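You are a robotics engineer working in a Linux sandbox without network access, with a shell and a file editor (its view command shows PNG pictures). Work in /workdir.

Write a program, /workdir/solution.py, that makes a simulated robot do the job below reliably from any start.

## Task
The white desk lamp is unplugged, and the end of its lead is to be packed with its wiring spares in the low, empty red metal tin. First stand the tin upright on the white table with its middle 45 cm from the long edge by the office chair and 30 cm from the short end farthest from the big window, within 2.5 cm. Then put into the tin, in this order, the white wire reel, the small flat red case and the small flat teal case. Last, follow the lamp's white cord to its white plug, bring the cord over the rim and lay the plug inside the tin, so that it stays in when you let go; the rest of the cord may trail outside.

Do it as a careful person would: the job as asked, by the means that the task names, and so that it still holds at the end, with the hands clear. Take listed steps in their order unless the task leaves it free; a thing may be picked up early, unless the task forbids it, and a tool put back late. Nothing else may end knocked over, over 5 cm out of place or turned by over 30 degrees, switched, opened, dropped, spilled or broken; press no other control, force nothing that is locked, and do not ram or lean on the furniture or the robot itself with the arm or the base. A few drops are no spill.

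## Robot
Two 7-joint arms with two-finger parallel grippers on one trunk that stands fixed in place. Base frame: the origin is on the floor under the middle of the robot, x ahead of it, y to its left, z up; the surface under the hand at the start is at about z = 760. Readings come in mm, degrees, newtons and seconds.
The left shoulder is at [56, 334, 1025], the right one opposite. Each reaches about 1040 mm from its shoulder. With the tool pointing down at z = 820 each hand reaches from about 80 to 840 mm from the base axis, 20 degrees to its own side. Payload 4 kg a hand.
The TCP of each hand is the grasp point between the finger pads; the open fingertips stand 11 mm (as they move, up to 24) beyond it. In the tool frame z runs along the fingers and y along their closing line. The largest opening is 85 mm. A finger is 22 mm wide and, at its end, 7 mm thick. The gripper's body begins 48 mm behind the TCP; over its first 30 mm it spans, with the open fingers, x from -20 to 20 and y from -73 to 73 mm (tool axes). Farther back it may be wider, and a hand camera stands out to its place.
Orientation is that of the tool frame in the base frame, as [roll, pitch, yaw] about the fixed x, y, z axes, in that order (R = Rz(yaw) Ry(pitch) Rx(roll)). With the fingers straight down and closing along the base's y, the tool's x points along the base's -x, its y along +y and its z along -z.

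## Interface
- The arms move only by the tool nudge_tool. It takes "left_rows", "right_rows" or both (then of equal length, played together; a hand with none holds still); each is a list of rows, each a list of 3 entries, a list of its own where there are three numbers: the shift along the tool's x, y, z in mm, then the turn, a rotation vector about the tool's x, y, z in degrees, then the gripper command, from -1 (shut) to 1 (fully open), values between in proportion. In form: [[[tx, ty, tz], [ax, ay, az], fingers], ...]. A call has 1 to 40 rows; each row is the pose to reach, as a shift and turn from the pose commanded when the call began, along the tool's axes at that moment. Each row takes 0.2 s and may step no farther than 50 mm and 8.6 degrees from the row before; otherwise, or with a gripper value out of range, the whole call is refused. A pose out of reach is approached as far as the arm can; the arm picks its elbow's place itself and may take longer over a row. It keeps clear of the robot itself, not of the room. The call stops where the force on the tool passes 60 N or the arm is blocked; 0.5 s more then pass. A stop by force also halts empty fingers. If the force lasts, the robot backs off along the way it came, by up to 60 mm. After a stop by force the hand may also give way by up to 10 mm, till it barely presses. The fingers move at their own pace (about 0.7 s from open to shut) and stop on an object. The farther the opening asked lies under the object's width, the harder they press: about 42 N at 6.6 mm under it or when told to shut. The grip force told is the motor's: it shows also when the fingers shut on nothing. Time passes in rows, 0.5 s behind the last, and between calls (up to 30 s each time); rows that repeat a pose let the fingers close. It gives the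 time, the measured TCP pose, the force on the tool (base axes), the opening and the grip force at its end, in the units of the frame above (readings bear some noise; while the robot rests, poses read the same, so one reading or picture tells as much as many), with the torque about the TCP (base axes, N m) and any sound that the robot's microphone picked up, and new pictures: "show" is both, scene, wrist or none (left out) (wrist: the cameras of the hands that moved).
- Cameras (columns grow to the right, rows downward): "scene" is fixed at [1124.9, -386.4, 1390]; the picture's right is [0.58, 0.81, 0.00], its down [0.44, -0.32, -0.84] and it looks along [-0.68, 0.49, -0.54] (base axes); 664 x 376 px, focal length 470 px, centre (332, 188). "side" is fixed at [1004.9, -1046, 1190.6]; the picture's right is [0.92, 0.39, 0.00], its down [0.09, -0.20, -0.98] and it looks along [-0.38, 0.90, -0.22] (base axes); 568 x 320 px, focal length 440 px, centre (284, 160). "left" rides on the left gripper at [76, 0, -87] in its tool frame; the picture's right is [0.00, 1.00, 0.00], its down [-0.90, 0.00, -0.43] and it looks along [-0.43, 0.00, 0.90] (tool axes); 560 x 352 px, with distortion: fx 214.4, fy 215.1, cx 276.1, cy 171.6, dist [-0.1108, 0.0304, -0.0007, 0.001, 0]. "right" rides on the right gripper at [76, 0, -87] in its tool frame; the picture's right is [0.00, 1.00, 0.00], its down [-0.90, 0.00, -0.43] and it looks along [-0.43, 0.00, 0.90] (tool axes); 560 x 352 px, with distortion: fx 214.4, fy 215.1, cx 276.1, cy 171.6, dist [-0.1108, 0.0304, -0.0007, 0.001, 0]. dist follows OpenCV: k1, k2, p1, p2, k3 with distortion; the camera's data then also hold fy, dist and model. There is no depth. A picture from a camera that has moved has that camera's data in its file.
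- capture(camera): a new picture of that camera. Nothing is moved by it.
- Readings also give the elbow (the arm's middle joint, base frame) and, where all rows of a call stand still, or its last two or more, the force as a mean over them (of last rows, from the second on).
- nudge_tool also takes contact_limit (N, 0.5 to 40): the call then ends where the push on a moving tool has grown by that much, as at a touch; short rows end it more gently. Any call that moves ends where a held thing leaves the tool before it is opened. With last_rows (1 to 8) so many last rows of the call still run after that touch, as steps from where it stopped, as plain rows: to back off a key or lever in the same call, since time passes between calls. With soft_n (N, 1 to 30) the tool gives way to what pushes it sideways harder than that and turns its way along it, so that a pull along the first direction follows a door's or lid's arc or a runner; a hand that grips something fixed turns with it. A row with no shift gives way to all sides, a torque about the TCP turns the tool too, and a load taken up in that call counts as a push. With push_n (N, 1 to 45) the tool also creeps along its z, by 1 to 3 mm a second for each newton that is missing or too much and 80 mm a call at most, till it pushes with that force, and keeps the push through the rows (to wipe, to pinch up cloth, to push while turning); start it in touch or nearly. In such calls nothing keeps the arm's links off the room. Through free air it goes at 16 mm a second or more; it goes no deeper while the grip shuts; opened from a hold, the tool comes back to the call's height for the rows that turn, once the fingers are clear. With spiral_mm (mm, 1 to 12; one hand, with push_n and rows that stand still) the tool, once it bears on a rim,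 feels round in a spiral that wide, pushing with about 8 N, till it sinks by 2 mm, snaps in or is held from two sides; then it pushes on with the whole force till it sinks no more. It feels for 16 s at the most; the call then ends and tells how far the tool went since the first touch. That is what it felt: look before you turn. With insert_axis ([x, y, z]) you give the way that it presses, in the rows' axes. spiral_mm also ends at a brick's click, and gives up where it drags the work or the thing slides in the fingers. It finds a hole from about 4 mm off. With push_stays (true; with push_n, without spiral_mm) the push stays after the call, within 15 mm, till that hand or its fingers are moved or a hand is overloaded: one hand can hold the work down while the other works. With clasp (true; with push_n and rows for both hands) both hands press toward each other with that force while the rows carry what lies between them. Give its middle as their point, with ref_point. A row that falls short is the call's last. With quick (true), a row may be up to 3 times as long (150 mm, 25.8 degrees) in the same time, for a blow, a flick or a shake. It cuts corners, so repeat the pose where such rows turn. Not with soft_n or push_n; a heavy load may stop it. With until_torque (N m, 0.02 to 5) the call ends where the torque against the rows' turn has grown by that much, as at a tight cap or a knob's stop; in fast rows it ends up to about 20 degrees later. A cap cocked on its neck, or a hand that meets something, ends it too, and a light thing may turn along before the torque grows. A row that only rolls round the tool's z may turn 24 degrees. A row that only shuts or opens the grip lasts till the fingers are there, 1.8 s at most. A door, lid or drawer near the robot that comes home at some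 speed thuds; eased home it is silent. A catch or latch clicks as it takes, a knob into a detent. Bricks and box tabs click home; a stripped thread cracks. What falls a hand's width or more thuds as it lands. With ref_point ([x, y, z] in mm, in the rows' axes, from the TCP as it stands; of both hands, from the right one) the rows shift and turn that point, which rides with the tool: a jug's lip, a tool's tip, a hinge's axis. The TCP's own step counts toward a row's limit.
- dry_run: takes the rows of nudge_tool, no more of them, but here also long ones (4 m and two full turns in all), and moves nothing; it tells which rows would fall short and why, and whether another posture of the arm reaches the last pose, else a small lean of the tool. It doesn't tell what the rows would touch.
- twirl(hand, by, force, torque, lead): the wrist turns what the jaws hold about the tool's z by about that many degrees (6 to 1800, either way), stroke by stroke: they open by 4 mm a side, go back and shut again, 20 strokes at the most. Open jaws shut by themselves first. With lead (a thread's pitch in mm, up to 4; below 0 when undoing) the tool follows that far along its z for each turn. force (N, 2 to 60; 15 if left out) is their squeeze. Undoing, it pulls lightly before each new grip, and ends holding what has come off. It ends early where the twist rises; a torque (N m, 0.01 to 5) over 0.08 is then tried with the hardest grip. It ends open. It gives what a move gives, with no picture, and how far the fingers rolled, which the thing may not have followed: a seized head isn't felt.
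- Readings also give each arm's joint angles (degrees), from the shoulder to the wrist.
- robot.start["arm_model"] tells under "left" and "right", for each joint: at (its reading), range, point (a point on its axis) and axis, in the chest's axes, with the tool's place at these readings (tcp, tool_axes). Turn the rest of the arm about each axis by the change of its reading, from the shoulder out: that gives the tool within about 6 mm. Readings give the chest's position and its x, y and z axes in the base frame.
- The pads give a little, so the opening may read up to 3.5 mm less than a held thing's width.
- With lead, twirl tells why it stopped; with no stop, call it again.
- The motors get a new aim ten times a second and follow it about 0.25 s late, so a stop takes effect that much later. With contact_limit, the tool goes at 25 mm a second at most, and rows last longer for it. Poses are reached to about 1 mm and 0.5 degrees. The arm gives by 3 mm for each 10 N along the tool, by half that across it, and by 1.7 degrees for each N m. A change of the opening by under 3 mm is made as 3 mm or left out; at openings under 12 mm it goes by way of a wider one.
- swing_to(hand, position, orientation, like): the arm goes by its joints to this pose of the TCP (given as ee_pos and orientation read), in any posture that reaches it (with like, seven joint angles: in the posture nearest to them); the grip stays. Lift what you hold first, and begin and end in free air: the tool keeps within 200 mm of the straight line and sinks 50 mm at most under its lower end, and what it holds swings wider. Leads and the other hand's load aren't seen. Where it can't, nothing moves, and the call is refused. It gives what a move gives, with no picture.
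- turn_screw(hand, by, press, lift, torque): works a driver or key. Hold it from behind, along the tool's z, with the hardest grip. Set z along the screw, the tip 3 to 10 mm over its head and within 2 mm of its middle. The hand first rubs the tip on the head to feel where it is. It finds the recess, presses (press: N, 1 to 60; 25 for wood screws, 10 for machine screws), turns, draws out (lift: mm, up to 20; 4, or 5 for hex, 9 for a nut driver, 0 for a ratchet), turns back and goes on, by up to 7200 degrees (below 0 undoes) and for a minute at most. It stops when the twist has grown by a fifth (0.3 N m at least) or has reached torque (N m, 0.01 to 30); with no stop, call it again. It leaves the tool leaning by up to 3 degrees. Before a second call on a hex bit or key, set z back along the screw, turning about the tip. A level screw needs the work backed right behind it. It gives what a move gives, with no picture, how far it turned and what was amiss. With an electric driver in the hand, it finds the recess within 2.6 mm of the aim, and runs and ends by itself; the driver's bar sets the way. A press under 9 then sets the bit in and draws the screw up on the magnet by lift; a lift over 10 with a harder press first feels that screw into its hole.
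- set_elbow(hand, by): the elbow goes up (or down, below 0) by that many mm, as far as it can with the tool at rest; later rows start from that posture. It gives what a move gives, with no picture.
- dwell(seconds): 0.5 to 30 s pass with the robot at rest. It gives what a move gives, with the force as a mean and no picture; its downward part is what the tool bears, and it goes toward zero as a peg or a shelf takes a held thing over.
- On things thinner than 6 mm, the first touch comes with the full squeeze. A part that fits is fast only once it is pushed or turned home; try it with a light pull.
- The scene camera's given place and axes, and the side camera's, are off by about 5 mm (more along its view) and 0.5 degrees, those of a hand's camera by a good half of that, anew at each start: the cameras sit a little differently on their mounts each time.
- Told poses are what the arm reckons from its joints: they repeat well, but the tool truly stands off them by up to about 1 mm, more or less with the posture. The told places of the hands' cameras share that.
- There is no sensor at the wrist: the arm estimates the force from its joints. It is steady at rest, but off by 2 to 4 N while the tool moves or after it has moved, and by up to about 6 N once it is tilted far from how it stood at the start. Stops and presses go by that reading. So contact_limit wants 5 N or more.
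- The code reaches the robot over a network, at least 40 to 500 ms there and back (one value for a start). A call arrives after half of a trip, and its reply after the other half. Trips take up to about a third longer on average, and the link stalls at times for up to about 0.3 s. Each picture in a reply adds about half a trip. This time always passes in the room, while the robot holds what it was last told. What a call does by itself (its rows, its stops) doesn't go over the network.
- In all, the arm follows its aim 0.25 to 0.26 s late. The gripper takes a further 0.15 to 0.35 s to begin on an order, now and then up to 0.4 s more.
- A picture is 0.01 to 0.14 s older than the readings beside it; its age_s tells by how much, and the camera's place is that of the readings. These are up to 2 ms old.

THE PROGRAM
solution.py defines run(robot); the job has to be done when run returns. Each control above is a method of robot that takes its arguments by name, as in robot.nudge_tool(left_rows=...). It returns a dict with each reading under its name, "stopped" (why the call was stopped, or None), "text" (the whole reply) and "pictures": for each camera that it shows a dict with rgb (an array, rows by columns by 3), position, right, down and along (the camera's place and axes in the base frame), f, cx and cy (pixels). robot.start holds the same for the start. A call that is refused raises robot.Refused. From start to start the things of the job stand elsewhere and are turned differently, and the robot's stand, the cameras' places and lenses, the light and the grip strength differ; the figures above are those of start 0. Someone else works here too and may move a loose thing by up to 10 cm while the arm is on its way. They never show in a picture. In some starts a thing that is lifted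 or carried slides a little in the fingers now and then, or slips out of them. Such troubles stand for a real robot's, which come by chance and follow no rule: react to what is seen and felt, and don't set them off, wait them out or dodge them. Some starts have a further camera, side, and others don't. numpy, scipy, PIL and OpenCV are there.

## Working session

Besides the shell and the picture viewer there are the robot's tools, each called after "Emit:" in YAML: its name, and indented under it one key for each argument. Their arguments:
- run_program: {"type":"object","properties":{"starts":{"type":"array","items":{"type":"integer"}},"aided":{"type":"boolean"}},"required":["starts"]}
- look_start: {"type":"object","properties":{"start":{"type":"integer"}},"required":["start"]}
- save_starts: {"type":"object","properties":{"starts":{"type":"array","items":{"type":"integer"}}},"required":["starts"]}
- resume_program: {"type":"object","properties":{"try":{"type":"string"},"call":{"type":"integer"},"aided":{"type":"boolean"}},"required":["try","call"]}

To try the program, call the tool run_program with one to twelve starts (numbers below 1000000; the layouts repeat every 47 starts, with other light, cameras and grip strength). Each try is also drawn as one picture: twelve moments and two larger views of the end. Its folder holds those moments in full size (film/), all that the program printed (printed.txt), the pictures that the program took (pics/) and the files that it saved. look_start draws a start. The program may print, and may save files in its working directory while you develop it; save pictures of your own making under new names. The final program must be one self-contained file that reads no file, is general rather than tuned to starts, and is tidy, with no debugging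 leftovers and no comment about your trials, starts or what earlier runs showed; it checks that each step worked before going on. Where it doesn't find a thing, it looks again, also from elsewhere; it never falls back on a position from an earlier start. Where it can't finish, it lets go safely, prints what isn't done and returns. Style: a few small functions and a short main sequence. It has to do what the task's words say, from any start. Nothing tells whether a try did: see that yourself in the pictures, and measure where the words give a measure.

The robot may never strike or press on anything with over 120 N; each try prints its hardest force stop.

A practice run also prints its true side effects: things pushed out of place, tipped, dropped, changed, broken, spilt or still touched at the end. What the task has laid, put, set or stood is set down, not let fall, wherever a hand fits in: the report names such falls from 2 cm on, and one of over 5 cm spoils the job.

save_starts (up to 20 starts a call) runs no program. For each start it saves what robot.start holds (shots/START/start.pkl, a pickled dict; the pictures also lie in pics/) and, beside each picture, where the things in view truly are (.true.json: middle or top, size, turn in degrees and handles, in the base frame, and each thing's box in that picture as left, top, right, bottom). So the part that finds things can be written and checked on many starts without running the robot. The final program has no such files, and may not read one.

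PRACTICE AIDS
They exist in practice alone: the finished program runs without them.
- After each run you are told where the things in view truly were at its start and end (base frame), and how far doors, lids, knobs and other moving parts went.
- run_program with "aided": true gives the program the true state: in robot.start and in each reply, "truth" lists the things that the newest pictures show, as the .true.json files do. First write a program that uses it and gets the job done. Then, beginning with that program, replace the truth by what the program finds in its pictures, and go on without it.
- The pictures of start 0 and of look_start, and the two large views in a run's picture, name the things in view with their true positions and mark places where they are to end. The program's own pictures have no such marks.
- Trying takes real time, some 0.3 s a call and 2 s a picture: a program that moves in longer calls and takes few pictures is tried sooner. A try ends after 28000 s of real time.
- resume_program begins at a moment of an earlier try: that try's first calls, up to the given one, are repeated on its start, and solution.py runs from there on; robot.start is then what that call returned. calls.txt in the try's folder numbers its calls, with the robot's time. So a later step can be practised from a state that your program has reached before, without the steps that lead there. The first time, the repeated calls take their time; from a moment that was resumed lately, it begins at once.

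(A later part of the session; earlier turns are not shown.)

```bash
cd /workdir; cat src/d_arm.py src/e_room.py src/f_bench.py
```

```text
# ---------------------------------------------------------------- the hand's shape and the room it needs

def fingertip(opening):
    """How far the fingertips stand beyond the TCP."""
    return np.sqrt(57.5 ** 2 - (opening / 2 - 5.7) ** 2) - 33.1


def hand_balls(opening):
    """Balls (x, y, z, radius in the tool frame) that fill the fingers, the gripper, its camera and the wrist."""
    tip, half = fingertip(opening), opening / 2
    finger = [(half + out, tip - back, r) for out, back, r in
              [(3.5, 3.5, 3.5), (3.5, 12, 3.5), (4, 21, 4), (5, 30, 5), (9, 39, 6), (17, 45, 7), (25, 51, 7)]]
    finger += [((half + 85) / 2, (tip - 126) / 2, 8), (60, -78, 10)]
    balls = [(side * max(11 - r, 8 * (r > 5)), jaw * y, z, r) for y, z, r in finger for jaw in (-1, 1) for side in (-1, 1)]
    balls += [(0, 0, z, r) for z, r in [(-105, 40), (-140, 44), (-180, 47), (-225, 47), (-270, 47), (-310, 52)]]
    balls += [(0, 20, -70, 21), (0, -20, -70, 21), (82, 0, -100, 28), (-48, 0, -125, 28),
              (55, 20, -180, 35), (55, -20, -180, 35)]
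    return np.array(balls, float)


Block = namedtuple("Block", "pose half rounding hollow", defaults=[False])


def distance_to(block, points):
    """Signed distance of points from an upright block with rounded corners; a hollow one is only its wall."""
    x, y, z = np.moveaxis(np.abs((points - block.pose.p) @ block.pose.R) - block.half, -1, 0)
    x, y = x + block.rounding, y + block.rounding
    side = np.hypot(np.maximum(x, 0), np.maximum(y, 0)) + np.minimum(np.maximum(x, y), 0) - block.rounding
    if block.hollow:
        side = np.abs(side + 2.5) - 2.5
    return np.hypot(np.maximum(side, 0), np.maximum(z, 0)) + np.minimum(np.maximum(side, z), 0)


def clearance(poses, balls, blocks):
    """For each pose, the least gap (up to 30 mm) between the balls and the blocks, and that to the table."""
    points = poses.p[:, None] + balls[:, :3] @ poses.R.transpose(0, 2, 1)
    gaps = np.full(len(points), 30.0)
    for block in blocks:
        near = np.minimum(distance_to(block, backed(poses, 80).p), distance_to(block, backed(poses, 260).p)) < 165
        gaps[near] = np.minimum(gaps[near], (distance_to(block, points[near]) - balls[:, 3]).min(1))
    return gaps, (points[..., 2] - balls[:, 3]).min(1) - TABLE


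# ---------------------------------------------------------------- one arm

class Arm:
    def __init__(self, robot, side):
        self.robot, self.side, self.reading = robot, side, robot.start
        self.home = Pose(np.array([430.0, 260.0, 1080.0] if side == "left" else [340.0, -440.0, 1100.0]), attitude(0, 15))
        self.asked, self.load = 85.0, None
        self.offset, self.trust = np.zeros(3), 0.5

    @property
    def pose(self):
        return Pose(np.array(self.reading[self.side + "_ee_pos"]), turn("xyz", *self.reading[self.side + "_orientation"]))

    @property
    def opening(self):
        return self.reading[self.side + "_grip_width"]

    def bearing(self, point):
        return heading_of(point - SHOULDER[self.side])

    def twist(self, poses):
        return abs(wrap(heading_of(poses.R[..., 0]) - self.bearing(poses.p)))

    def wrist(self, poses):
        """The way from the shoulder to the wrist."""
        return backed(poses, 309.5).p - SHOULDER[self.side]

    def reaches(self, poses):
        far = np.linalg.norm(self.wrist(poses), axis=-1)
        return (far > 275) & (far < 727) & (self.twist(poses) < 140)

    def straightness(self, poses):
        """From 0 to 1, how near the hand comes to lining up with the forearm, where the wrist may flip over."""
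        wrist = self.wrist(poses)
        far, tool = np.linalg.norm(wrist, axis=-1), poses.R[..., 2]
        droop = np.arccos(np.clip((far ** 2 + 314 ** 2 - 421 ** 2) / (628 * far), -1, 1)) - np.arcsin(wrist[..., 2] / far)
        ahead = (tool * unit(wrist * [1, 1, 0])).sum(-1)
        return np.clip((20 - np.degrees(np.arctan2(-tool[..., 2], ahead) - droop)) / 20, 0, 1)

    @property
    def wound(self):
        """Whether the wrist's joints stand so far round that they may run into their stops."""
        return abs(self.reading[self.side + "_joint angles"][4]) > 95

    def view(self, picture):
        """The picture as a view; with the jaws wide open it also serves to check the camera's mount."""
        if self.opening > 84:
            offset, trust = camera_offset(View(picture, self.pose, self.opening), self.opening)
            if trust > self.trust:
                self.offset, self.trust = offset, trust
        return View(picture, self.pose, self.opening, self.offset)

    def look(self):
        return self.view(self.robot.capture(camera=self.side)["pictures"][self.side])

    def play(self, poses, **options):
        start = inverse(self.pose)
        fingers = float(np.clip(self.asked / 42.5 - 1, -1, 1))
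        steps = [compose(start, pose) for pose in poses]
        rows = [[s.p.tolist(), Rotation.from_matrix(s.R).as_rotvec(degrees=True).tolist(), fingers] for s in steps]
        self.reading = self.robot.nudge_tool(**{self.side + "_rows": rows}, show="none", **options)
        if self.load and (self.opening < self.load.least or "left the tool" in (self.reading["stopped"] or "")):
            name, self.load = self.load.name, None
            raise Trouble(f"the {name} left the fingers")
        return self.reading["stopped"]

    def follow(self, goals, step, **options):
        poses = path(self.pose, goals, step, 7.0)
        for first in range(0, len(poses), 40):
            stopped = self.play(poses[first:first + 40], **options)
            if stopped:
                return stopped
        return None

    def move(self, *goals, step=36.0):
        """Go through the poses on straight lines."""
        stopped = self.follow(goals, step)
        if stopped:
            raise Trouble(f"the {self.side} arm was stopped: {stopped}")

    def feel(self, *goals, limit=7.0):
        """Go slowly and stop at a touch; gives the way that is left, a degree of turn counting as a millimetre."""
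        self.follow(goals, 5.0, contact_limit=limit)
        return np.linalg.norm(goals[-1].p - self.pose.p) + max(angle_between(goals[-1], self.pose) - 3, 0)

    def grip(self, opening):
        self.asked, self.load = opening, None
        self.play([self.pose] * 2)
        return self.opening

    def raise_elbow(self):
        """Bring the elbow back up where it has swung out sideways."""
        if abs(self.reading[self.side + "_joint angles"][2]) > 40 and self.reading[self.side + "_elbow"][2] < 1300:
            self.reading = self.robot.set_elbow(hand=self.side, by=250)

    def swing_home(self):
        """Take up the usual posture: elbow up, camera ahead."""
        turn_in = self.bearing(self.home.p) * (1 if self.side == "right" else -1)
        self.reading = self.robot.swing_to(
            hand=self.side, position=self.home.p.tolist(), like=[turn_in, 10, 0, 90, 0, 60, 0],
            orientation=Rotation.from_matrix(self.home.R).as_euler("xyz", degrees=True).tolist())

# ---------------------------------------------------------------- the table and what stands on it

# In the table's frame x runs along the edge by the chair and y along the short end, from their common corner.
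GOAL = np.array([300.0, 450.0, 0.0])
WORK_AREA = (800, 680)
LOOKOUTS = [(230, 230, 72, 450), (470, 170, 68, 420), (270, 500, 68, 380), (100, 100, 78, 330), (100, 400, 72, 330),
            (620, 120, 62, 300), (520, 380, 60, 330), (300, 60, 72, 300)]  # x, y, how steeply and from how far
CORD_LOOKOUTS = [(240, 760, 62, 330), (320, 430, 68, 360), (130, 470, 70, 330)]
CORD_ROOT, CORD_LENGTH = np.array([480.0, 760.0, 0.0]), 560.0
FURNISHING = {  # middle, half sizes, turn, rounding
    "lamp head": ((500, 570, 298), (192, 24, 14), 0, 0), "lamp arm": ((500, 650, 370), (25, 75, 70), 0, 0),
    "lamp post": ((515, 700, 215), (30, 18, 215), 0, 0), "lamp foot": ((530, 685, 10), (62, 67, 12), 0, 0),
    "speaker": ((106, 912, 54), (40, 40, 54), 10, 10), "spool": ((599, 100, 23), (18, 18, 23), 0, 18),
    "pot": ((660, 880, 95), (165, 125, 97), 0, 30), "stapler": ((720, 700, 20), (100, 60, 20), 0, 0),
    "canvas": ((400, 925, 95), (95, 60, 97), 0, 0), "tall canvas": ((320, 960, 140), (80, 22, 140), 0, 0),
    "wall": ((400, 1100, 240), (900, 110, 600), 0, 0), "cart": ((-200, 800, -60), (180, 250, 200), 0, 0),
    "mat": ((900, 405, -20), (252, 146, 20), 0, 0),
}


def table_edges(view):
    """Points in the table's plane where a plain, pale surface ends, with the directions into that surface."""
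    rgb = cv2.GaussianBlur(view.picture["rgb"], (0, 0), 1).astype(np.float32)
    low, high = rgb.min(2), rgb.max(2)
    slope = np.stack([cv2.Sobel(low, cv2.CV_32F, 1, 0), cv2.Sobel(low, cv2.CV_32F, 0, 1)], -1)
    free = ~ndimage.binary_dilation(view.hidden, iterations=12)
    plain = free & (high - low < 0.22 * high) & (low > 0.55 * np.percentile(low[free], 90)) & (np.linalg.norm(slope, axis=-1) < 32)
    rows, columns = np.nonzero(free & (cv2.Canny(np.int16(slope[..., 0]), np.int16(slope[..., 1]), 40, 80, L2gradient=True) > 0))
    pixels, inward = np.c_[columns, rows], unit(slope[rows, columns])
    points, further, inside = (view.on_plane(pixels + step, TABLE) for step in (0, inward[:, ::-1] * [-1, 1], inward))
    normals = unit(np.cross(further - points, UP))
    normals *= np.sign(((inside - points) * normals).sum(1, keepdims=True))
    good = np.all([sample(np.float32(plain), pixels + step * inward) > 0.5 for step in (6, 10, 14)], axis=0)
    good &= ((points - view.eye) @ view.axes[2] > 0) & (np.linalg.norm(points - view.eye, axis=1) < 1000)
    return np.c_[points, normals][good]


def find_table(views):
    """The table's frame, from the two edges that meet at the corner before the robot; None if they don't show."""
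    edges = np.concatenate([table_edges(view) for view in views])

    def strongest_line(inward):
        offsets = edges[edges[:, 3:] @ inward > 0.95, :3] @ inward
        votes = ndimage.gaussian_filter1d(np.histogram(offsets, 800, (-200, 600))[0].astype(float), 3)
        return votes.max(), votes.argmax() - 199.5

    frames = [turn("z", yaw) for yaw in np.arange(-75, -15, 0.2)]
    lines = np.array([[strongest_line(R[:, axis]) for axis in (0, 1)] for R in frames])
    best = lines[:, :, 0].prod(1).argmax()
    return Pose(frames[best] @ [*lines[best, :, 1], TABLE], frames[best]) if lines[best, :, 0].min() > 2 else None


# ---------------------------------------------------------------- what is known, and getting about

Load = namedtuple("Load", "name pose least")


def block_of(name, pose):
    kind = KINDS[name]
    middle = [*pose.p[:2], pose.p[2] if name == "plug" else pose.p[2] + kind.half[2]]
    return Block(upright(middle, heading_of(pose.R[:, 0])), np.array(kind.half), kind.rounding)


def room(arm, poses, opening, blocks):
    """The gap round the hand at each pose; far below zero where the arm can't take the pose."""
    gaps, able = np.full(len(poses.p), -100.0), arm.reaches(poses)
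    sideways, below = clearance(Pose(poses.p[able], poses.R[able]), hand_balls(opening), blocks)
    gaps[able] = np.where(below > 0, sideways, -100)
    return gaps


class Bench:
    """The arms, the table, where the things on it were last seen and which ones are in the tin."""

    def __init__(self, robot):
        self.left, self.right = Arm(robot, "left"), Arm(robot, "right")
        self.views = [arm.view(robot.start["pictures"][arm.side]) for arm in (self.left, self.right)]
        self.table, self.surveyed = None, False
        self.things, self.lost, self.packed, self.cord = {}, {}, [], np.zeros((0, 3))
        self.layings = self.mendings = 0

    def spot(self, x, y, z=0.0):
        return self.table.p + self.table.R @ [x, y, z]

    @property
    def goal(self):
        return self.spot(*GOAL)

    def lead(self, plugs):
        """How much cord it takes from the lamp to the plug's sleeve."""
        return np.linalg.norm(plugs.p + 45 * plugs.R[..., 0] - self.spot(*CORD_ROOT), axis=-1)

    def blocks(self, but=()):
        fixed = [Block(compose(self.table, upright(middle, yaw)), np.array(half), rounding)
                 for middle, half, yaw, rounding in FURNISHING.values()]
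        return fixed + [block_of(name, pose) for name, pose in (self.lost | self.things).items() if name not in but]

    def travel(self, arm, goal):
        """Go to the pose by the shortest way that leaves room: straight, over the things or drawn back."""
        def turning_points(pose):
            back = unit((SHOULDER[arm.side] - pose.p) * [1, 1, 0])
            return [shifted(pose, max(TABLE + height - pose.p[2], 0) * UP + far * back)
                    for height, far in [(0, 0), (90, 0), (140, 0), (90, 120), (180, 120), (200, 240)]]

        def lead(poses):
            return self.lead(compose(poses, arm.load.pose)) if arm.load and arm.load.name == "plug" else 0

        def cost(way):
            poses = batch(path(start, way, 30, 10))
            gaps, below = clearance(poses, balls, blocks)
            pull = np.maximum(lead(poses) - max(lead(start), lead(goal), 380), 0)
            squeeze = np.maximum(30 - np.minimum(gaps, below + 10), 0) ** 2 / 30
            return (1 + 8 * ~arm.reaches(poses) + 3 * arm.straightness(poses) + squeeze + pull).sum()

        start, balls, blocks = arm.pose, hand_balls(max(arm.asked, arm.opening)), self.blocks()
        if arm.load:
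            body = block_of(arm.load.name, upright((0, 0, 0), 0))
            corners = body.pose.p + (body.half - body.half[2]) * list(product((-1, 1), (-1, 1), [0]))
            balls = np.r_[balls, np.c_[arm.load.pose.p + corners @ arm.load.pose.R.T, [body.half[2]] * 4]]
        ways = []
        for first, last in product(turning_points(start), turning_points(goal)):
            middle = (first.p + last.p) / 2
            ways += [[first, last, goal], [first, Pose(middle, attitude(arm.bearing(middle), 25)), last, goal]]
        way = min(ways, key=cost)
        for pose in [pose for pose in way if np.linalg.norm(pose.p - start.p) * np.linalg.norm(pose.p - goal.p) > 1] + [goal]:
            arm.move(pose)
            arm.raise_elbow()

    def unwind(self, arm):
        if arm.wound:
            self.travel(arm, arm.home)
            arm.swing_home()

    def look_at(self, point, down, far, aside=0.0):
        """The left hand's view of the point from about that steeply above, that far off and that much from the side.

        From afar the point is in the picture's middle; from close by it may be off it, to spare the wrist."""
        arm, close = self.left, far < 250
        changes = np.array(list(product((0, -10, 10, -20, 20, -35, 35, -50, 50), (0, -8, 8, -16, 16, -24, -32), (0, 30, 60, 100),
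                                        (0, 0.5, 1) if close else [0], range(0, 61, 10) if close else [0])))
        swing, dip, further, straighten, lower = changes.T
        swing, slope = aside + swing, down + dip
        eyes = point - (far + further)[:, None] * turn("ZY", arm.bearing(point) + swing, slope)[..., 0]
        R = attitude(arm.bearing(point) + swing * (1 - straighten), 115.5 - slope - lower)
        poses = Pose(eyes - R @ CAMERA, R)
        up, across, ahead = (unit(point - eyes)[:, None] @ R @ turn("y", -25.5))[:, 0].T
        askance = np.maximum(np.maximum(np.abs(across) / 0.75, np.abs(up - 0.22 * ahead) / 0.3) - ahead, 0)
        blocks = [block for block in self.blocks() if distance_to(block, point) > 15]
        free = np.min([distance_to(block, np.linspace(point, eyes, 20)).min(0) for block in blocks], axis=0)
        costs = np.abs(changes) @ [1, 1.2, 0.25, 2, 0.1] + 300 * askance + 2 * np.maximum(28 - free, 0)
        costs += 10 * np.maximum(25 - room(arm, poses, 85, self.blocks()), 0) + 30 * close * arm.straightness(poses)
        arm.asked = arm.asked if arm.load else 85
        self.travel(arm, Pose(poses.p[costs.argmin()], poses.R[costs.argmin()]))
        return arm.look()

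    def image_for(self, view, name):
        tone = KINDS[name].tone
        if name == "tin" or "tin" not in self.things:
            return view.maps[tone]
        return view.without(tone, self.things["tin"].p + np.r_[circle(55, 60, 16), circle(46, 0, 16)][:, :3])

    def notice(self, view, name):
        """Look for the thing all over the table in the view, and note its pose if it is there."""
        kind, image = KINDS[name], self.image_for(view, name)
        places = spots(view, image, kind.spot, 2 * kind.half[2], self.table, WORK_AREA, 8 if name == "reel" else 3)
        pose, score = fit(view, image, name, places) if len(places) else (None, 0)
        if score > kind.sure:
            self.things[name] = pose
        return score > kind.sure

    def confirm(self, view, name, within):
        """Check that the thing still lies as it was last seen, and note its pose more exactly."""
        def unmoved(pose, limit):
            return apart(pose.p, before.p) < limit and not ("case" in name and angle_between(before, pose) > 20)

        before = self.lost[name] = self.things.pop(name)
        pose, score = fit(view, self.image_for(view, name), name, before.p[None], 4.0)
        if score > 0.8 * KINDS[name].sure and unmoved(pose, min(within, 12)):
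            self.things[name] = pose
        elif not (self.notice(view, name) and unmoved(self.things[name], within)):
            raise Trouble(f"the {name} isn't as it was last seen")

    def search(self, names):
        """Look over the table from one place after another till all the things are found; gives the views."""
        views = []
        for x, y, down, far in LOOKOUTS:
            missing = [name for name in names if name not in self.things]
            if not missing:
                break
            views.append(self.look_at(self.spot(x, y), down, far))
            for name in missing:
                self.notice(views[-1], name)
        return views

    def where(self, name):
        if name not in self.things:
            find_plug(self) if name == "plug" else self.search([name])
        if name not in self.things:
            raise Trouble(f"the {name} is not to be seen")
        return self.things[name]
```

```bash
cd /workdir; cat src/g_handle.py src/h_plug.py src/i_job.py
```

```text
# ---------------------------------------------------------------- choosing a grip, taking and setting down

# Both poses are the tool's in the thing's frame: as the jaws come round it, and once they have squared it.
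Grip = namedtuple("Grip", "entry hold opening width cost")
Plan = namedtuple("Plan", "arm grip target mark")


def fingers_at(tip, R, width):
    return backed(Pose(np.array(tip, float), R), fingertip(width))


def tin_grips(opening, height):
    """The tin is taken by its wall, on the hand's right or left, the fingertips reaching down to that height."""
    for heading, tilt, side in product(range(0, 360, 15), (15, 22, 30, 38), (-1, 1)):
        tip = (0, (41 + height / 9) * side, height)
        hold = compose(upright((0, 0, 0), heading), fingers_at(tip, attitude(0, tilt, -9 * side), 2))
        yield Grip(hold, hold, opening, 6, 0)


def spare_grips(name, tilts, either_way=False):
    """The reel is taken from any side, a case by its ends or, if either way will do, also by its sides."""
    headings = range(0, 360, 15) if name == "reel" else range(0, 360, 90 if either_way else 180)
    for heading, tilt, play in product(headings, tilts, (22, 12)):
        width = 38 if "case" in name and heading % 180 else KINDS[name].width
        ahead = min(tilt / 4 - (6 if name == "reel" else 10), 0)
        tip = (ahead, 0, 13 if name == "reel" else max(6.5, 2.5 + 11 * np.sin(np.radians(tilt))))
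        hold = compose(upright((0, 0, 0), heading), fingers_at(tip, attitude(0, tilt), width))
        yield Grip(hold, hold, width + play, width, 12 - play / 2)


def ease(arm, poses, opening, blocks):
    """How well the hand can come to the poses: by the room round it, an easy wrist and a steep tool, camera on top."""
    gaps = np.minimum(room(arm, poses, opening, blocks), room(arm, backed(poses, 50), opening, blocks))
    rise, lean, pitch = np.degrees(np.arcsin(0.999 * poses.R[:, 2].T))
    strain = arm.twist(poses) / 30 + 3 * arm.straightness(poses) + (90 + pitch) / 8 + np.maximum(pitch + 40, 0) / 2
    strain += np.abs(lean) / 5 + np.maximum(-10 - rise, 0) / 2
    return np.where(gaps > -2, np.minimum(gaps, 15) - strain, -np.inf)


def plan_move(bench, name, grips, targets, arms, blocks=None):
    """The best arm, grip and target (from pairs of a pose and its cost), or None if none will do.

    The hand has to keep clear of the other things, or of the blocks given for the thing's place and for the target."""
    thing, grips, picks = bench.where(name), list(grips), []
    here, there = blocks or [bench.blocks([name])] * 2
    for arm, opening in product(arms, {grip.opening for grip in grips} if targets else []):
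        alike = [grip for grip in grips if grip.opening == opening]
        marks = ease(arm, compose(thing, batch(grip.entry for grip in alike)), opening, here)
        picks += [(mark - grip.cost - 6 * (arm is bench.right), arm, grip) for mark, grip in zip(marks, alike) if mark > -np.inf]
    plan, tried = None, set()
    places, costs = (batch(pose for pose, _ in targets), np.array([cost for _, cost in targets])) if picks else (None, None)
    for mark, arm, grip in sorted(picks, key=lambda pick: -pick[0]):
        if (arm, id(grip.hold)) in tried or (plan and mark + 15 - costs.min() < plan.mark):
            continue
        tried.add((arm, id(grip.hold)))
        marks = mark + ease(arm, compose(places, grip.hold), grip.width + 10, there) - costs
        if marks.max() > (plan.mark if plan else -np.inf):
            plan = Plan(arm, grip, targets[marks.argmax()][0], marks.max())
    return plan


def take(bench, name, plan):
    """Grip the thing and lift it, looking at it again before and after the fingers come round it."""
    arm, grip = plan.arm, plan.grip
    check = confirm_plug if name == "plug" else Bench.confirm
    arm.asked = 85
    bench.unwind(arm)
    bench.travel(arm, backed(compose(bench.things[name], grip.entry), 65))
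    check(bench, arm.look(), name, 20)
    entry = compose(bench.things[name], grip.entry)
    arm.grip(grip.opening)
    arm.move(backed(entry, 42))
    if arm.feel(entry) > 5:
        raise Trouble(f"the fingers met something at the {name}")
    if name != "plug":
        bench.confirm(arm.look(), name, 7)
    else: arm.look()
    width = arm.grip(0)
    if not (width > 2.5 if name == "plug" else abs(width - grip.width) < 5):
        arm.grip(grip.opening)
        raise Trouble(f"the grip on the {name} is {width:.0f} mm wide")
    del bench.things[name]
    bench.lost.pop(name, None)
    arm.load = Load(name, inverse(grip.hold), width / 2 if name == "tin" else width / 3)
    arm.move(shifted(arm.pose, 30 * UP), step=10)


def let_go(arm, play):
    arm.grip(arm.opening + play)
    arm.move(backed(arm.pose, 55), step=10)


def set_down(bench, arm, target):
    """Lower the held thing till the table bears it, and let go."""
    name, pose = arm.load.name, compose(target, inverse(arm.load.pose))
    bench.travel(arm, shifted(pose, 25 * UP))
    arm.feel(shifted(pose, -5 * UP))
    let_go(arm, 18)
    bench.things[name] = target


def free_spots(bench, name):
    """Poses on the near part of the table, clear of the other things and the goal, that suit the left hand."""
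    others = [pose.p for other, pose in bench.things.items() if other != name] + [bench.goal]
    places = [bench.spot(x, y) for x, y in product(range(90, 400, 60), range(90, 340, 60))]
    gaps = [min(apart(place, other) for other in others) for place in places]
    return [(upright(place, bench.left.bearing(place) + flip), max(170 - gap, 0) / 10 + apart(place, bench.spot(200, 200)) / 50)
            for place, gap in zip(places, gaps) if gap > 115 for flip in (0, 180)]


def fetch_near(bench, name):
    """Bring a spare, with either hand, to where the left hand can take it well."""
    grips = spare_grips(name, (5, 15, 25, 35, 45), either_way=True)
    plan = plan_move(bench, name, grips, free_spots(bench, name), [bench.left, bench.right])
    if plan is None:
        raise Trouble(f"no hand can get at the {name}")
    if plan.arm is bench.right:
        bench.travel(bench.left, bench.left.home)
    take(bench, name, plan)
    set_down(bench, plan.arm, plan.target)
    if plan.arm is bench.right:
        bench.travel(bench.right, bench.right.home)


def tin_frame(bench):
    """The tin's place, with x towards the wall by which the spares are stacked."""
    return upright(bench.where("tin").p, bench.left.bearing(bench.goal) - 35)


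def check_tin(bench):
    """Look into the tin from above and note where it stands; gives the view."""
    view = bench.look_at(bench.where("tin").p + 40 * UP, 80, 220)
    bench.confirm(view, "tin", 45)
    return view


# ---------------------------------------------------------------- handling the plug

def bare_table(bench, view):
    """The view with all blanked that is known not to be the table, the cord or the plug."""
    rows, columns = view.hidden.shape
    pixels = np.stack(np.meshgrid(np.arange(1.5, columns, 4), np.arange(1.5, rows, 4)), -1)
    floor = view.on_plane(pixels, TABLE)
    known = (((floor - bench.table.p) @ bench.table.R)[..., :2].min(-1) < 10) | ((floor - view.eye) @ view.axes[2] < 0)
    for block, height in product(bench.blocks(["plug"]), (0, 20, 40, 60, 80, 100, 140, 180)):
        if height < min(block.pose.p[2] + block.half[2] + 10, view.eye[2]) - TABLE:
            known |= distance_to(block, floor + (view.eye - floor) * height / (view.eye[2] - TABLE)) < 8
    view = copy(view)
    view.hide(cv2.resize(np.uint8(known), (columns, rows), interpolation=cv2.INTER_NEAREST) > 0)
    return view


def likely_plugs(bench, views, centre, radius):
    """The likeliest plugs that lie on the table within the radius of the centre, clear of the other things."""
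    places = bench.table.p + np.array(list(product(range(10, 620, 6), range(150, 960, 6), [0]))) @ bench.table.R.T
    places = places[np.linalg.norm((places - centre)[:, :2], axis=1) < radius]
    places = places[np.linalg.norm(places - bench.spot(*CORD_ROOT), axis=1) > 110]
    places = places[np.min([distance_to(block, places + 20 * UP) for block in bench.blocks(["plug"])], axis=0) > 12]
    return spot_plug([bare_table(bench, view) for view in views], places, 4) if len(places) else []


def inspect_plug(bench, place):
    """Look closely round the place from three sides, and note the plug's pose and its cord if it is there."""
    bench.things["plug"] = upright(place, 0)
    views = [bench.look_at(place, 80, 220)]
    for pose, _ in likely_plugs(bench, views, place, 130)[:1]:
        bench.things["plug"] = pose
        views += [bench.look_at(pose.p, 48, 200, aside) for aside in (45, -35)]
        bench.things["plug"], score = fit_plug(views, pose.p)
        if score > KINDS["plug"].sure:
            bench.cord = cord_points(views, bench.things["plug"])
            return True
    del bench.things["plug"]
    return False


def cord_views(bench, aside=0):
    return [bench.look_at(bench.spot(x, y), down, far, aside) for x, y, down, far in CORD_LOOKOUTS]


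def find_plug(bench):
    """Look over all that the cord can reach, and take the likeliest plug that also holds up from close by."""
    for aside in (0, -25):
        for pose, _ in likely_plugs(bench, cord_views(bench, aside), bench.spot(*CORD_ROOT), CORD_LENGTH)[:2]:
            if inspect_plug(bench, pose.p):
                return


def inspect_tin(bench):
    """Look into the tin from three sides, and note the plug's pose and its cord if it is in it or on it."""
    bench.things.pop("plug", None)
    views = [check_tin(bench)]
    tin = tin_frame(bench)
    views += [bench.look_at(tin.p + 60 * UP, 55, 190, aside) for aside in (55, -55)]
    plug = fit_plug_at_tin(views, tin)
    if plug:
        bench.things["plug"], bench.cord = plug, cord_points(views, plug)


def at_tin(bench, plug):
    return apart(plug.p, bench.where("tin").p) < 55


def fresh_plug(bench):
    """The plug's pose, as seen just now."""
    plug = bench.things.get("plug")
    if plug and not at_tin(bench, plug):
        inspect_plug(bench, plug.p)
    if bench.layings and ("plug" not in bench.things or at_tin(bench, bench.things["plug"])):
        inspect_tin(bench)
    return bench.where("plug")


def confirm_plug(bench, view, name, within):
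    before = bench.things[name]
    C, R, scores = refine(plug_score([view], before.p), np.tile(before.p, (4, 1)), np.tile(before.R, (4, 1, 1)), 2.0, np.eye(3)[:2], UP[None])
    note("confirm_plug", scores[0], C[0] - before.p)
    if scores[0] < 0.5 * KINDS[name].sure or apart(C[0], before.p) > within:
        raise Trouble("the plug isn't as it was last seen")


def cord_strain(bench, plug, targets):
    """By how many degrees the plug at the targets is turned against its springy cord, which swings about the lamp."""
    root = bench.spot(*CORD_ROOT)
    swing = heading_of(targets.p - root) - heading_of(plug.p - root)
    return angle_between(Pose(None, turn("z", swing) @ plug.R), targets)


def plug_skin():
    """Points spread evenly over the plug's body, its sleeve and its pins."""
    around = np.random.default_rng(0).uniform(-1, 1, (6000, 3)) * (PLUG_HALF + 1)
    core = np.clip(around, PLUG_BEVEL - PLUG_HALF, PLUG_HALF - PLUG_BEVEL)
    body = (core + PLUG_BEVEL * unit(around - core))[np.abs(plug_distance(upright((0, 0, 0), 0), around)) < 1]
    sleeve = [circle(4.4 if x < 35 else 2.3, x, 16)[:, [2, 0, 1]] + 2.5 * UP for x in range(21, 44, 2)]
    pins = [circle(2, z, 4)[:, :3] + [0, y, 0] for y in (-9.5, 9.5) for z in range(-31, -12, 3)]
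    return np.concatenate([body, *sleeve, *pins])


Pinch = namedtuple("Pinch", "middle lines width askews cost")
PINCHES = [Pinch((0, 0, 0), turn("z", [0, 180]), 35.4, range(-32, 33, 8), 0),  # by its sides
           Pinch((0, 0, 0), turn("z", [90, 270]), 39.6, range(-24, 25, 8), 6),  # by its ends
           Pinch((0, 0, 0), turn("x", [90, 270]), 24, range(-24, 25, 12), 4),  # by its faces
           Pinch((35, 0, 2.5), turn("x", range(0, 360, 20)), 8.8, [0], 0)]  # by its sleeve
TIPS = np.array(list(product((-15, -10, -5, 0, 5, 10, 15), [0], (-8, -4, 0, 4, 9))), float)


def under_pads(points, margin):
    """For each place of the fingertips, which of the points (tool axes) the pads sweep over as they shut."""
    return (np.abs(points[:, 0] - TIPS[:, :1]) < 11 + margin) & (points[:, 2] < TIPS[:, 2:] + margin)


def plug_grips(bench):
    """Grips on the plug, costed by how much of it the pads get and by the cord in their way.

    The jaws may come askew, as they square the plug when they shut, unless they shut nearly along a diagonal."""
    plug, skin = bench.things["plug"], plug_skin()
    for pinch in PINCHES:
        half, askews = pinch.width / 2, np.array(list(product(pinch.askews, repeat=2)))
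        body, cord = skin - pinch.middle, (bench.cord - plug.p) @ plug.R - pinch.middle
        for line, rise in product(pinch.lines, range(0, 360, 12)):
            square = line @ turn("y", rise) @ attitude(0, 0)
            across = body @ square[:, 1]
            cover = np.minimum(*(under_pads(body @ square, -2) @ (side * across > half - 1.2).astype(float) for side in (-1, 1)))
            cover *= (under_pads(body @ square, 1) * np.abs(across)).max(1) < half + 1
            holds = [fingers_at(pinch.middle + square @ tip, square, pinch.width) for tip in TIPS]
            entries = square @ turn("XZ", *askews.T)
            shares = np.sort(np.abs(entries[:, :, 1]) / (PLUG_HALF - PLUG_BEVEL))
            awry = shares[:, 1] / shares[:, 2] * askews.any(1)
            usable = (awry < 0.6) & ((plug.R @ entries)[:, 2, 2] < -0.2) & bench.left.reaches(
                fingers_at(plug.p + plug.R @ pinch.middle, plug.R @ entries, pinch.width))
            for R, askew in zip(entries[usable], (np.hypot(*askews.T) / 6 + 25 * awry ** 2)[usable]):
                spans, aside = (under_pads(body @ R, 1) * np.abs(body @ R[:, 1])).max(1), np.abs(cord @ R[:, 1])
                tangle = under_pads(cord @ R, 4) @ ((aside > max(half - 4, 7)) & (aside < half + 50)).astype(float)
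                costs = pinch.cost + askew + 240 / (cover + 2) + 2 * np.maximum(spans - half - 8, 0) + np.minimum(tangle / 2, 30)
                for index, play in product(np.nonzero(costs < 60)[0], (10, 22)):
                    entry = fingers_at(pinch.middle + R @ TIPS[index], R, pinch.width)
                    opening = min(6 * round((2 * spans[index] + play) / 6), 84)
                    yield Grip(entry, holds[index], opening, pinch.width, costs[index] + (22 - play) / 2)


def plug_spots(bench, plug):
    """Poses in which the plug lies handy, with its cord at ease and off the goal."""
    root = bench.spot(*CORD_ROOT)
    others = [pose.p for name, pose in bench.things.items() if name != "plug"] + [bench.goal]
    lead, targets = np.clip(apart(plug.p, root) + 15, 310, 430), []
    for angle, swing in product(range(185, 222, 4), range(-180, 180, 12)):
        place = root + bench.table.R @ turn("z", angle)[:, 0] * lead
        gap = min(apart(place, other) for other in others)
        target = Pose(np.r_[place[:2], min(plug.p[2], TABLE + 32)], turn("z", swing) @ plug.R)
        if gap > 110:
            targets.append((target, max(190 - gap, 0) / 5 + apart(place, SHOULDER["left"]) / 15 + cord_strain(bench, plug, target) / 8))
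    return targets


def fetch_plug(bench):
    """Bring the plug into the open, beside the goal."""
    grips = [grip._replace(hold=grip.entry) for grip in plug_grips(bench)]
    plan = plan_move(bench, "plug", grips, plug_spots(bench, bench.things["plug"]), [bench.left])
    if plan is None:
        raise Trouble("the hand can't get at the plug")
    take(bench, "plug", plan)
    set_down(bench, plan.arm, plan.target)


# ---------------------------------------------------------------- the steps of the job

TRIES = 8
# For each spare: the height on which it comes to lie, and how far it can lie towards the tin's far wall.
STACK = {"reel": (4, 14), "red case": (24, 14.5), "teal case": (38, 17)}
GAP = -22.0  # the middle of the gap that the stack leaves for the plug
LOWEST = 17  # with a spare held lower than this, the knuckles would wedge in the tin's rim


def survey(bench):
    """Take up the working posture, find the table and the things, and measure the table anew from all the views."""
    bench.right.swing_home()
    bench.left.swing_home()
    for heading in (0, -30, 30, 0):
        bench.table = find_table(bench.views)
        if bench.table:
            break
        bench.left.move(Pose(bench.left.home.p, attitude(heading, 15)))
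        bench.views.append(bench.left.look())
    else:
        raise Trouble("the table's corner is not to be seen")
    views = bench.search(["tin", *SPARES])
    along_cord = cord_views(bench)
    bench.table, bench.surveyed = find_table(bench.views + views + along_cord), True
    for pose, score in likely_plugs(bench, along_cord, bench.spot(*CORD_ROOT), CORD_LENGTH)[:1]:
        note("survey plug", (pose.p - bench.table.p) @ bench.table.R, score * 100)
        if score > 0.8 * KINDS["plug"].sure:
            bench.things["plug"] = pose


def goal_is_bare(bench):
    """Whether neither the plug nor its cord shows where the tin is to stand."""
    view = bench.look_at(bench.goal, 70, 280)
    if apart(bench.where("tin").p, bench.goal) < 170:
        bench.notice(view, "tin")
    rings = np.concatenate([circle(radius, 2, 90) for radius in range(2, 72, 2)])[:, :3] + bench.goal
    hull = view.hull(bench.things["tin"].p + np.r_[circle(60, 60, 16), circle(52, 0, 16)][:, :3])
    rings = rings[[cv2.pointPolygonTest(hull, pixel, False) < 0 for pixel in view.project(rings).tolist()]]
    ridges = sample(cv2.GaussianBlur(view.grey - cordless(view, bench.goal), (0, 0), 0.8), view.project(rings))
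    note("bare", np.sort(np.nan_to_num(ridges))[-10:-9] * 100, np.nanmedian(ridges) * 100)
    return (ridges > 0.045).sum() < 10


def clear_goal(bench):
    """Move the spares, the plug and its cord off the place where the tin is to stand."""
    for name in SPARES:
        if name in bench.things and apart(bench.things[name].p, bench.goal) < 95:
            fetch_near(bench, name)
    for _ in range(2):
        if apart(bench.where("plug").p, bench.goal) > 150 and goal_is_bare(bench):
            break
        fresh_plug(bench)
        fetch_plug(bench)


def stand_tin(bench):
    """Stand the tin on the goal, without turning it if anything is in it, and check where it stands."""
    if apart(bench.where("tin").p, bench.goal) < 12:
        check_tin(bench)
        return
    if not bench.layings:
        clear_goal(bench)
    grips, yaws = (tin_grips(20, 50), [0]) if bench.packed else (tin_grips(34, 36), range(0, 360, 15))
    riders = []
    if "plug" in bench.things and at_tin(bench, bench.things["plug"]):
        plug = bench.things.pop("plug")
        riders = [block_of("plug", shifted(plug, along * plug.R[:, 0])) for along in (0, 35)]
        bench.packed, bench.mendings = list(SPARES), bench.mendings + 1
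    blocks = bench.blocks(["tin"]) + riders, bench.blocks(["tin"])
    plan = plan_move(bench, "tin", grips, [(upright(bench.goal, yaw), 0) for yaw in yaws], [bench.left], blocks)
    if plan is None:
        raise Trouble("the hand can't get at the tin")
    take(bench, "tin", plan)
    set_down(bench, plan.arm, plan.target)
    bench.things["tin"] = upright(bench.goal, 0)
    check_tin(bench)


def shows_in_tin(bench, view, name):
    """Whether the spare's colour shows on top of the stack."""
    floor, offset = STACK[name]
    top = compose(tin_frame(bench), upright((offset, 0, floor + 2 * KINDS[name].half[2]), 0)).p
    values = sample(view.maps[KINDS[name].tone], view.project(top + np.r_[circle(11, 0, 16), circle(16, 0, 16)][:, :3]))
    note("shows", name, np.isfinite(values).mean() * 100, (values > 0.15).mean() * 100)
    return (values > 0.15).mean() > 0.35


def pack(bench, name):
    """Lay a spare on the stack by the tin's far wall, which leaves a gap for the plug on the near side."""
    arm, (floor, offset) = bench.left, STACK[name]

    def in_tin(x, height):
        return compose(tin_frame(bench), upright((x, 0, height), 0))

    def direct_plan():
        tilt = next((tilt for tilt in range(11, 35) if arm.reaches(
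            compose(in_tin(offset, 85), fingers_at((-7, 0, 6), attitude(0, tilt), 50)))), 35)
        yaws = range(0, 360, 15) if name == "reel" else (0, 180)
        targets = [(compose(in_tin(offset, floor), upright((0, 0, 0), yaw)), 0) for yaw in yaws]
        blocks = bench.blocks([name]), bench.blocks([name, "tin"])
        return plan_move(bench, name, spare_grips(name, [tilt]), targets, [arm], blocks)

    if name not in bench.things and shows_in_tin(bench, check_tin(bench), name):
        bench.packed.append(name)
        return
    plan = direct_plan()
    if plan is None:
        fetch_near(bench, name)
        plan = direct_plan()
    if plan is None:
        raise Trouble(f"the left hand can't get at the {name}")
    take(bench, name, plan)
    hold = compose(upright((0, 0, 0), -heading_of(plan.grip.hold.R[:, 0])), plan.grip.hold)
    bench.travel(arm, compose(in_tin(10, 80), hold))
    bench.confirm(arm.look(), "tin", 12)
    arm.move(compose(in_tin(10, 70), hold))
    way = [(11, 58), (offset, floor + 14), (offset, max(floor + 1.5, LOWEST))]
    short = arm.feel(*[compose(in_tin(x, height), hold) for x, height in way])
    note("short", short)
    if short > 15:
        arm.move(compose(in_tin(10, 85), hold), step=10)
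        raise Trouble(f"the {name} doesn't go down into the tin")
    if short > 1.5:
        arm.move(shifted(arm.pose, 1.5 * UP))
    let_go(arm, 4.5)
    if not shows_in_tin(bench, check_tin(bench), name):
        raise Trouble(f"the {name} doesn't show in the tin")
    bench.packed.append(name)


def berth_heights(R):
    """How high the plug's middle comes to lie in the gap beside the stack, for each way it is turned in the tin."""
    x, y, z = np.moveaxis(plug_skin()[::4] @ R.transpose(0, 2, 1) + [GAP, 0, 0], -1, 0)
    wall, stack = np.clip((np.hypot(x, y) - 38) / 0.115, 20, 60), np.clip(52 + 8 * (x + 3), 20, 52)
    return (np.maximum(wall, stack) - z).max(1)


def plug_berths(bench, plug):
    """Poses in which to let the plug go in the gap, costed by how high it stays and by how its cord is strained and pulled."""
    R = turn("ZYX", *np.array(list(product(range(0, 360, 15), range(15, -91, -15), range(0, 360, 15)))).T)
    heights, R = np.maximum(berth_heights(R), [[56], [64]]).ravel(), np.tile(R, (2, 1, 1))
    berths = compose(tin_frame(bench), Pose((heights[:, None] + 3) * UP + [GAP, 0, 0], R))
    costs = (1.5 + bench.layings) * (plug_middle(berths)[:, 2] - TABLE - 49) + cord_strain(bench, plug, berths) / 6
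    costs += np.maximum(bench.lead(berths) - 375, 0) / 4
    return [(Pose(berths.p[i], berths.R[i]), costs[i]) for i in np.argsort(costs)[:2500]]


def seated(bench):
    """Whether the plug was last seen down in the tin; once it has been laid thrice, it may stand out of it a little."""
    if "plug" not in bench.things:
        return False
    middle = plug_middle(bench.things["plug"])
    return apart(middle, bench.where("tin").p) < 34 and middle[2] < TABLE + (59.5 if bench.layings < 3 else 70)


def plan_laying(bench):
    frame, plug = tin_frame(bench), bench.things["plug"]
    floor, offset = STACK["teal case"]
    blocks = bench.blocks(["plug", "tin"]) + [block_of("teal case", compose(frame, upright((offset, 0, floor), 0))),
                                              block_of("tin", frame)._replace(hollow=True)]
    return plan_move(bench, "plug", plug_grips(bench), plug_berths(bench, plug), [bench.left], (blocks, blocks))


def lower_plug(bench, plan):
    """Bring the held plug over the rim, lower it into the gap beside the stack and let go."""
    def over_gap(height):
        return compose(Pose(compose(tin_frame(bench), upright((GAP, 0, height), 0)).p, plan.target.R), plan.grip.hold)

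    arm, height = plan.arm, berth_heights((tin_frame(bench).R.T @ plan.target.R)[None])[0]
    bench.travel(arm, over_gap(102))
    bench.confirm(arm.look(), "tin", 12)
    arm.move(over_gap(98))
    short = arm.feel(over_gap(max(height - 4, 48)))
    note("short", short, "predicted", height); arm.look()
    if arm.pose.p[2] > over_gap(80).p[2]:
        arm.move(over_gap(102), step=10)
        raise Trouble("the plug doesn't go down into the tin")
    if short > 1.5:
        arm.move(shifted(arm.pose, 1.5 * UP))
    bench.layings += 1
    let_go(arm, 8)


def lay_plug(bench):
    """Lay the plug into the tin, and check that it has stayed down in it."""
    plug = fresh_plug(bench)
    if not seated(bench):
        plan = plan_laying(bench)
        if not at_tin(bench, plug) and (plan is None or (plan.mark < -32 and apart(plug.p, SHOULDER["left"]) > 850)):
            fetch_plug(bench)
            fresh_plug(bench)
            plan = plan_laying(bench)
        if plan is None:
            bench.layings += at_tin(bench, plug)
            raise Trouble("there is no good grip on the plug")
        take(bench, "plug", plan)
        if abs(plan.arm.opening - plan.grip.width) > 6:
            raise Trouble("the plug lies askew in the fingers")
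        lower_plug(bench, plan)
        inspect_tin(bench)
    if not seated(bench):
        raise Trouble("the plug doesn't lie down in the tin")
    bench.packed.append("plug")


def recover(bench):
    """After a mishap: set down what a hand still holds, and draw the hands back."""
    for arm in (bench.left, bench.right):
        if arm.load:
            name = arm.load.name
            held = compose(arm.pose, arm.load.pose)
            below = Pose(np.r_[held.p[:2], TABLE + 22 * (name == "plug")], held.R)
            targets = [(below, 60)] + (plug_spots(bench, below) if name == "plug" else free_spots(bench, name))
            marks = ease(arm, compose(batch(pose for pose, _ in targets), inverse(arm.load.pose)), 60, bench.blocks())
            set_down(bench, arm, targets[(marks - [cost for _, cost in targets]).argmax()][0])
        elif arm.pose.p[2] < TABLE + 70 and arm.pose.R[2, 2] < -0.3:
            arm.move(backed(arm.pose, 55), step=15)
    if bench.surveyed and apart(bench.right.pose.p, bench.right.home.p) > 20:
        bench.travel(bench.right, bench.right.home)


def next_step(bench):
    """The first part of the job that is still to do: its words and its function."""
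    if not bench.surveyed:
        return "finding the table and the things", survey
    if "tin" not in bench.things or apart(bench.things["tin"].p, bench.goal) > (21 if bench.mendings else 14):
        return "standing the tin at its place", stand_tin
    for name in SPARES:
        if name not in bench.packed:
            return f"putting the {name} into the tin", partial(pack, name=name)
    if "plug" not in bench.packed:
        return "laying the plug into the tin", lay_plug
    return None


def withdraw(bench):
    if bench.table:
        bench.travel(bench.left, bench.left.home)


def attempt(robot, bench, words, step):
    """Try a step with empty hands; tells whether it went through."""
    try:
        recover(bench)
        step(bench)
    except (Trouble, robot.Refused) as trouble:
        print(f"Trouble in {words}: {trouble}.")
        note("TROUBLE", trouble)
        return False
    return True


def run(robot):
    bench, tries = Bench(robot), Counter()
    while (step := next_step(bench)) and tries[step[0]] < TRIES:
        tries[step[0]] += 1
        attempt(robot, bench, *step)
    for _ in range(TRIES):
        if attempt(robot, bench, "taking the hands away", withdraw):
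            break
    print(f"Not done: {step[0]}, and what follows it." if step else "The tin stands at its place, packed.")
```

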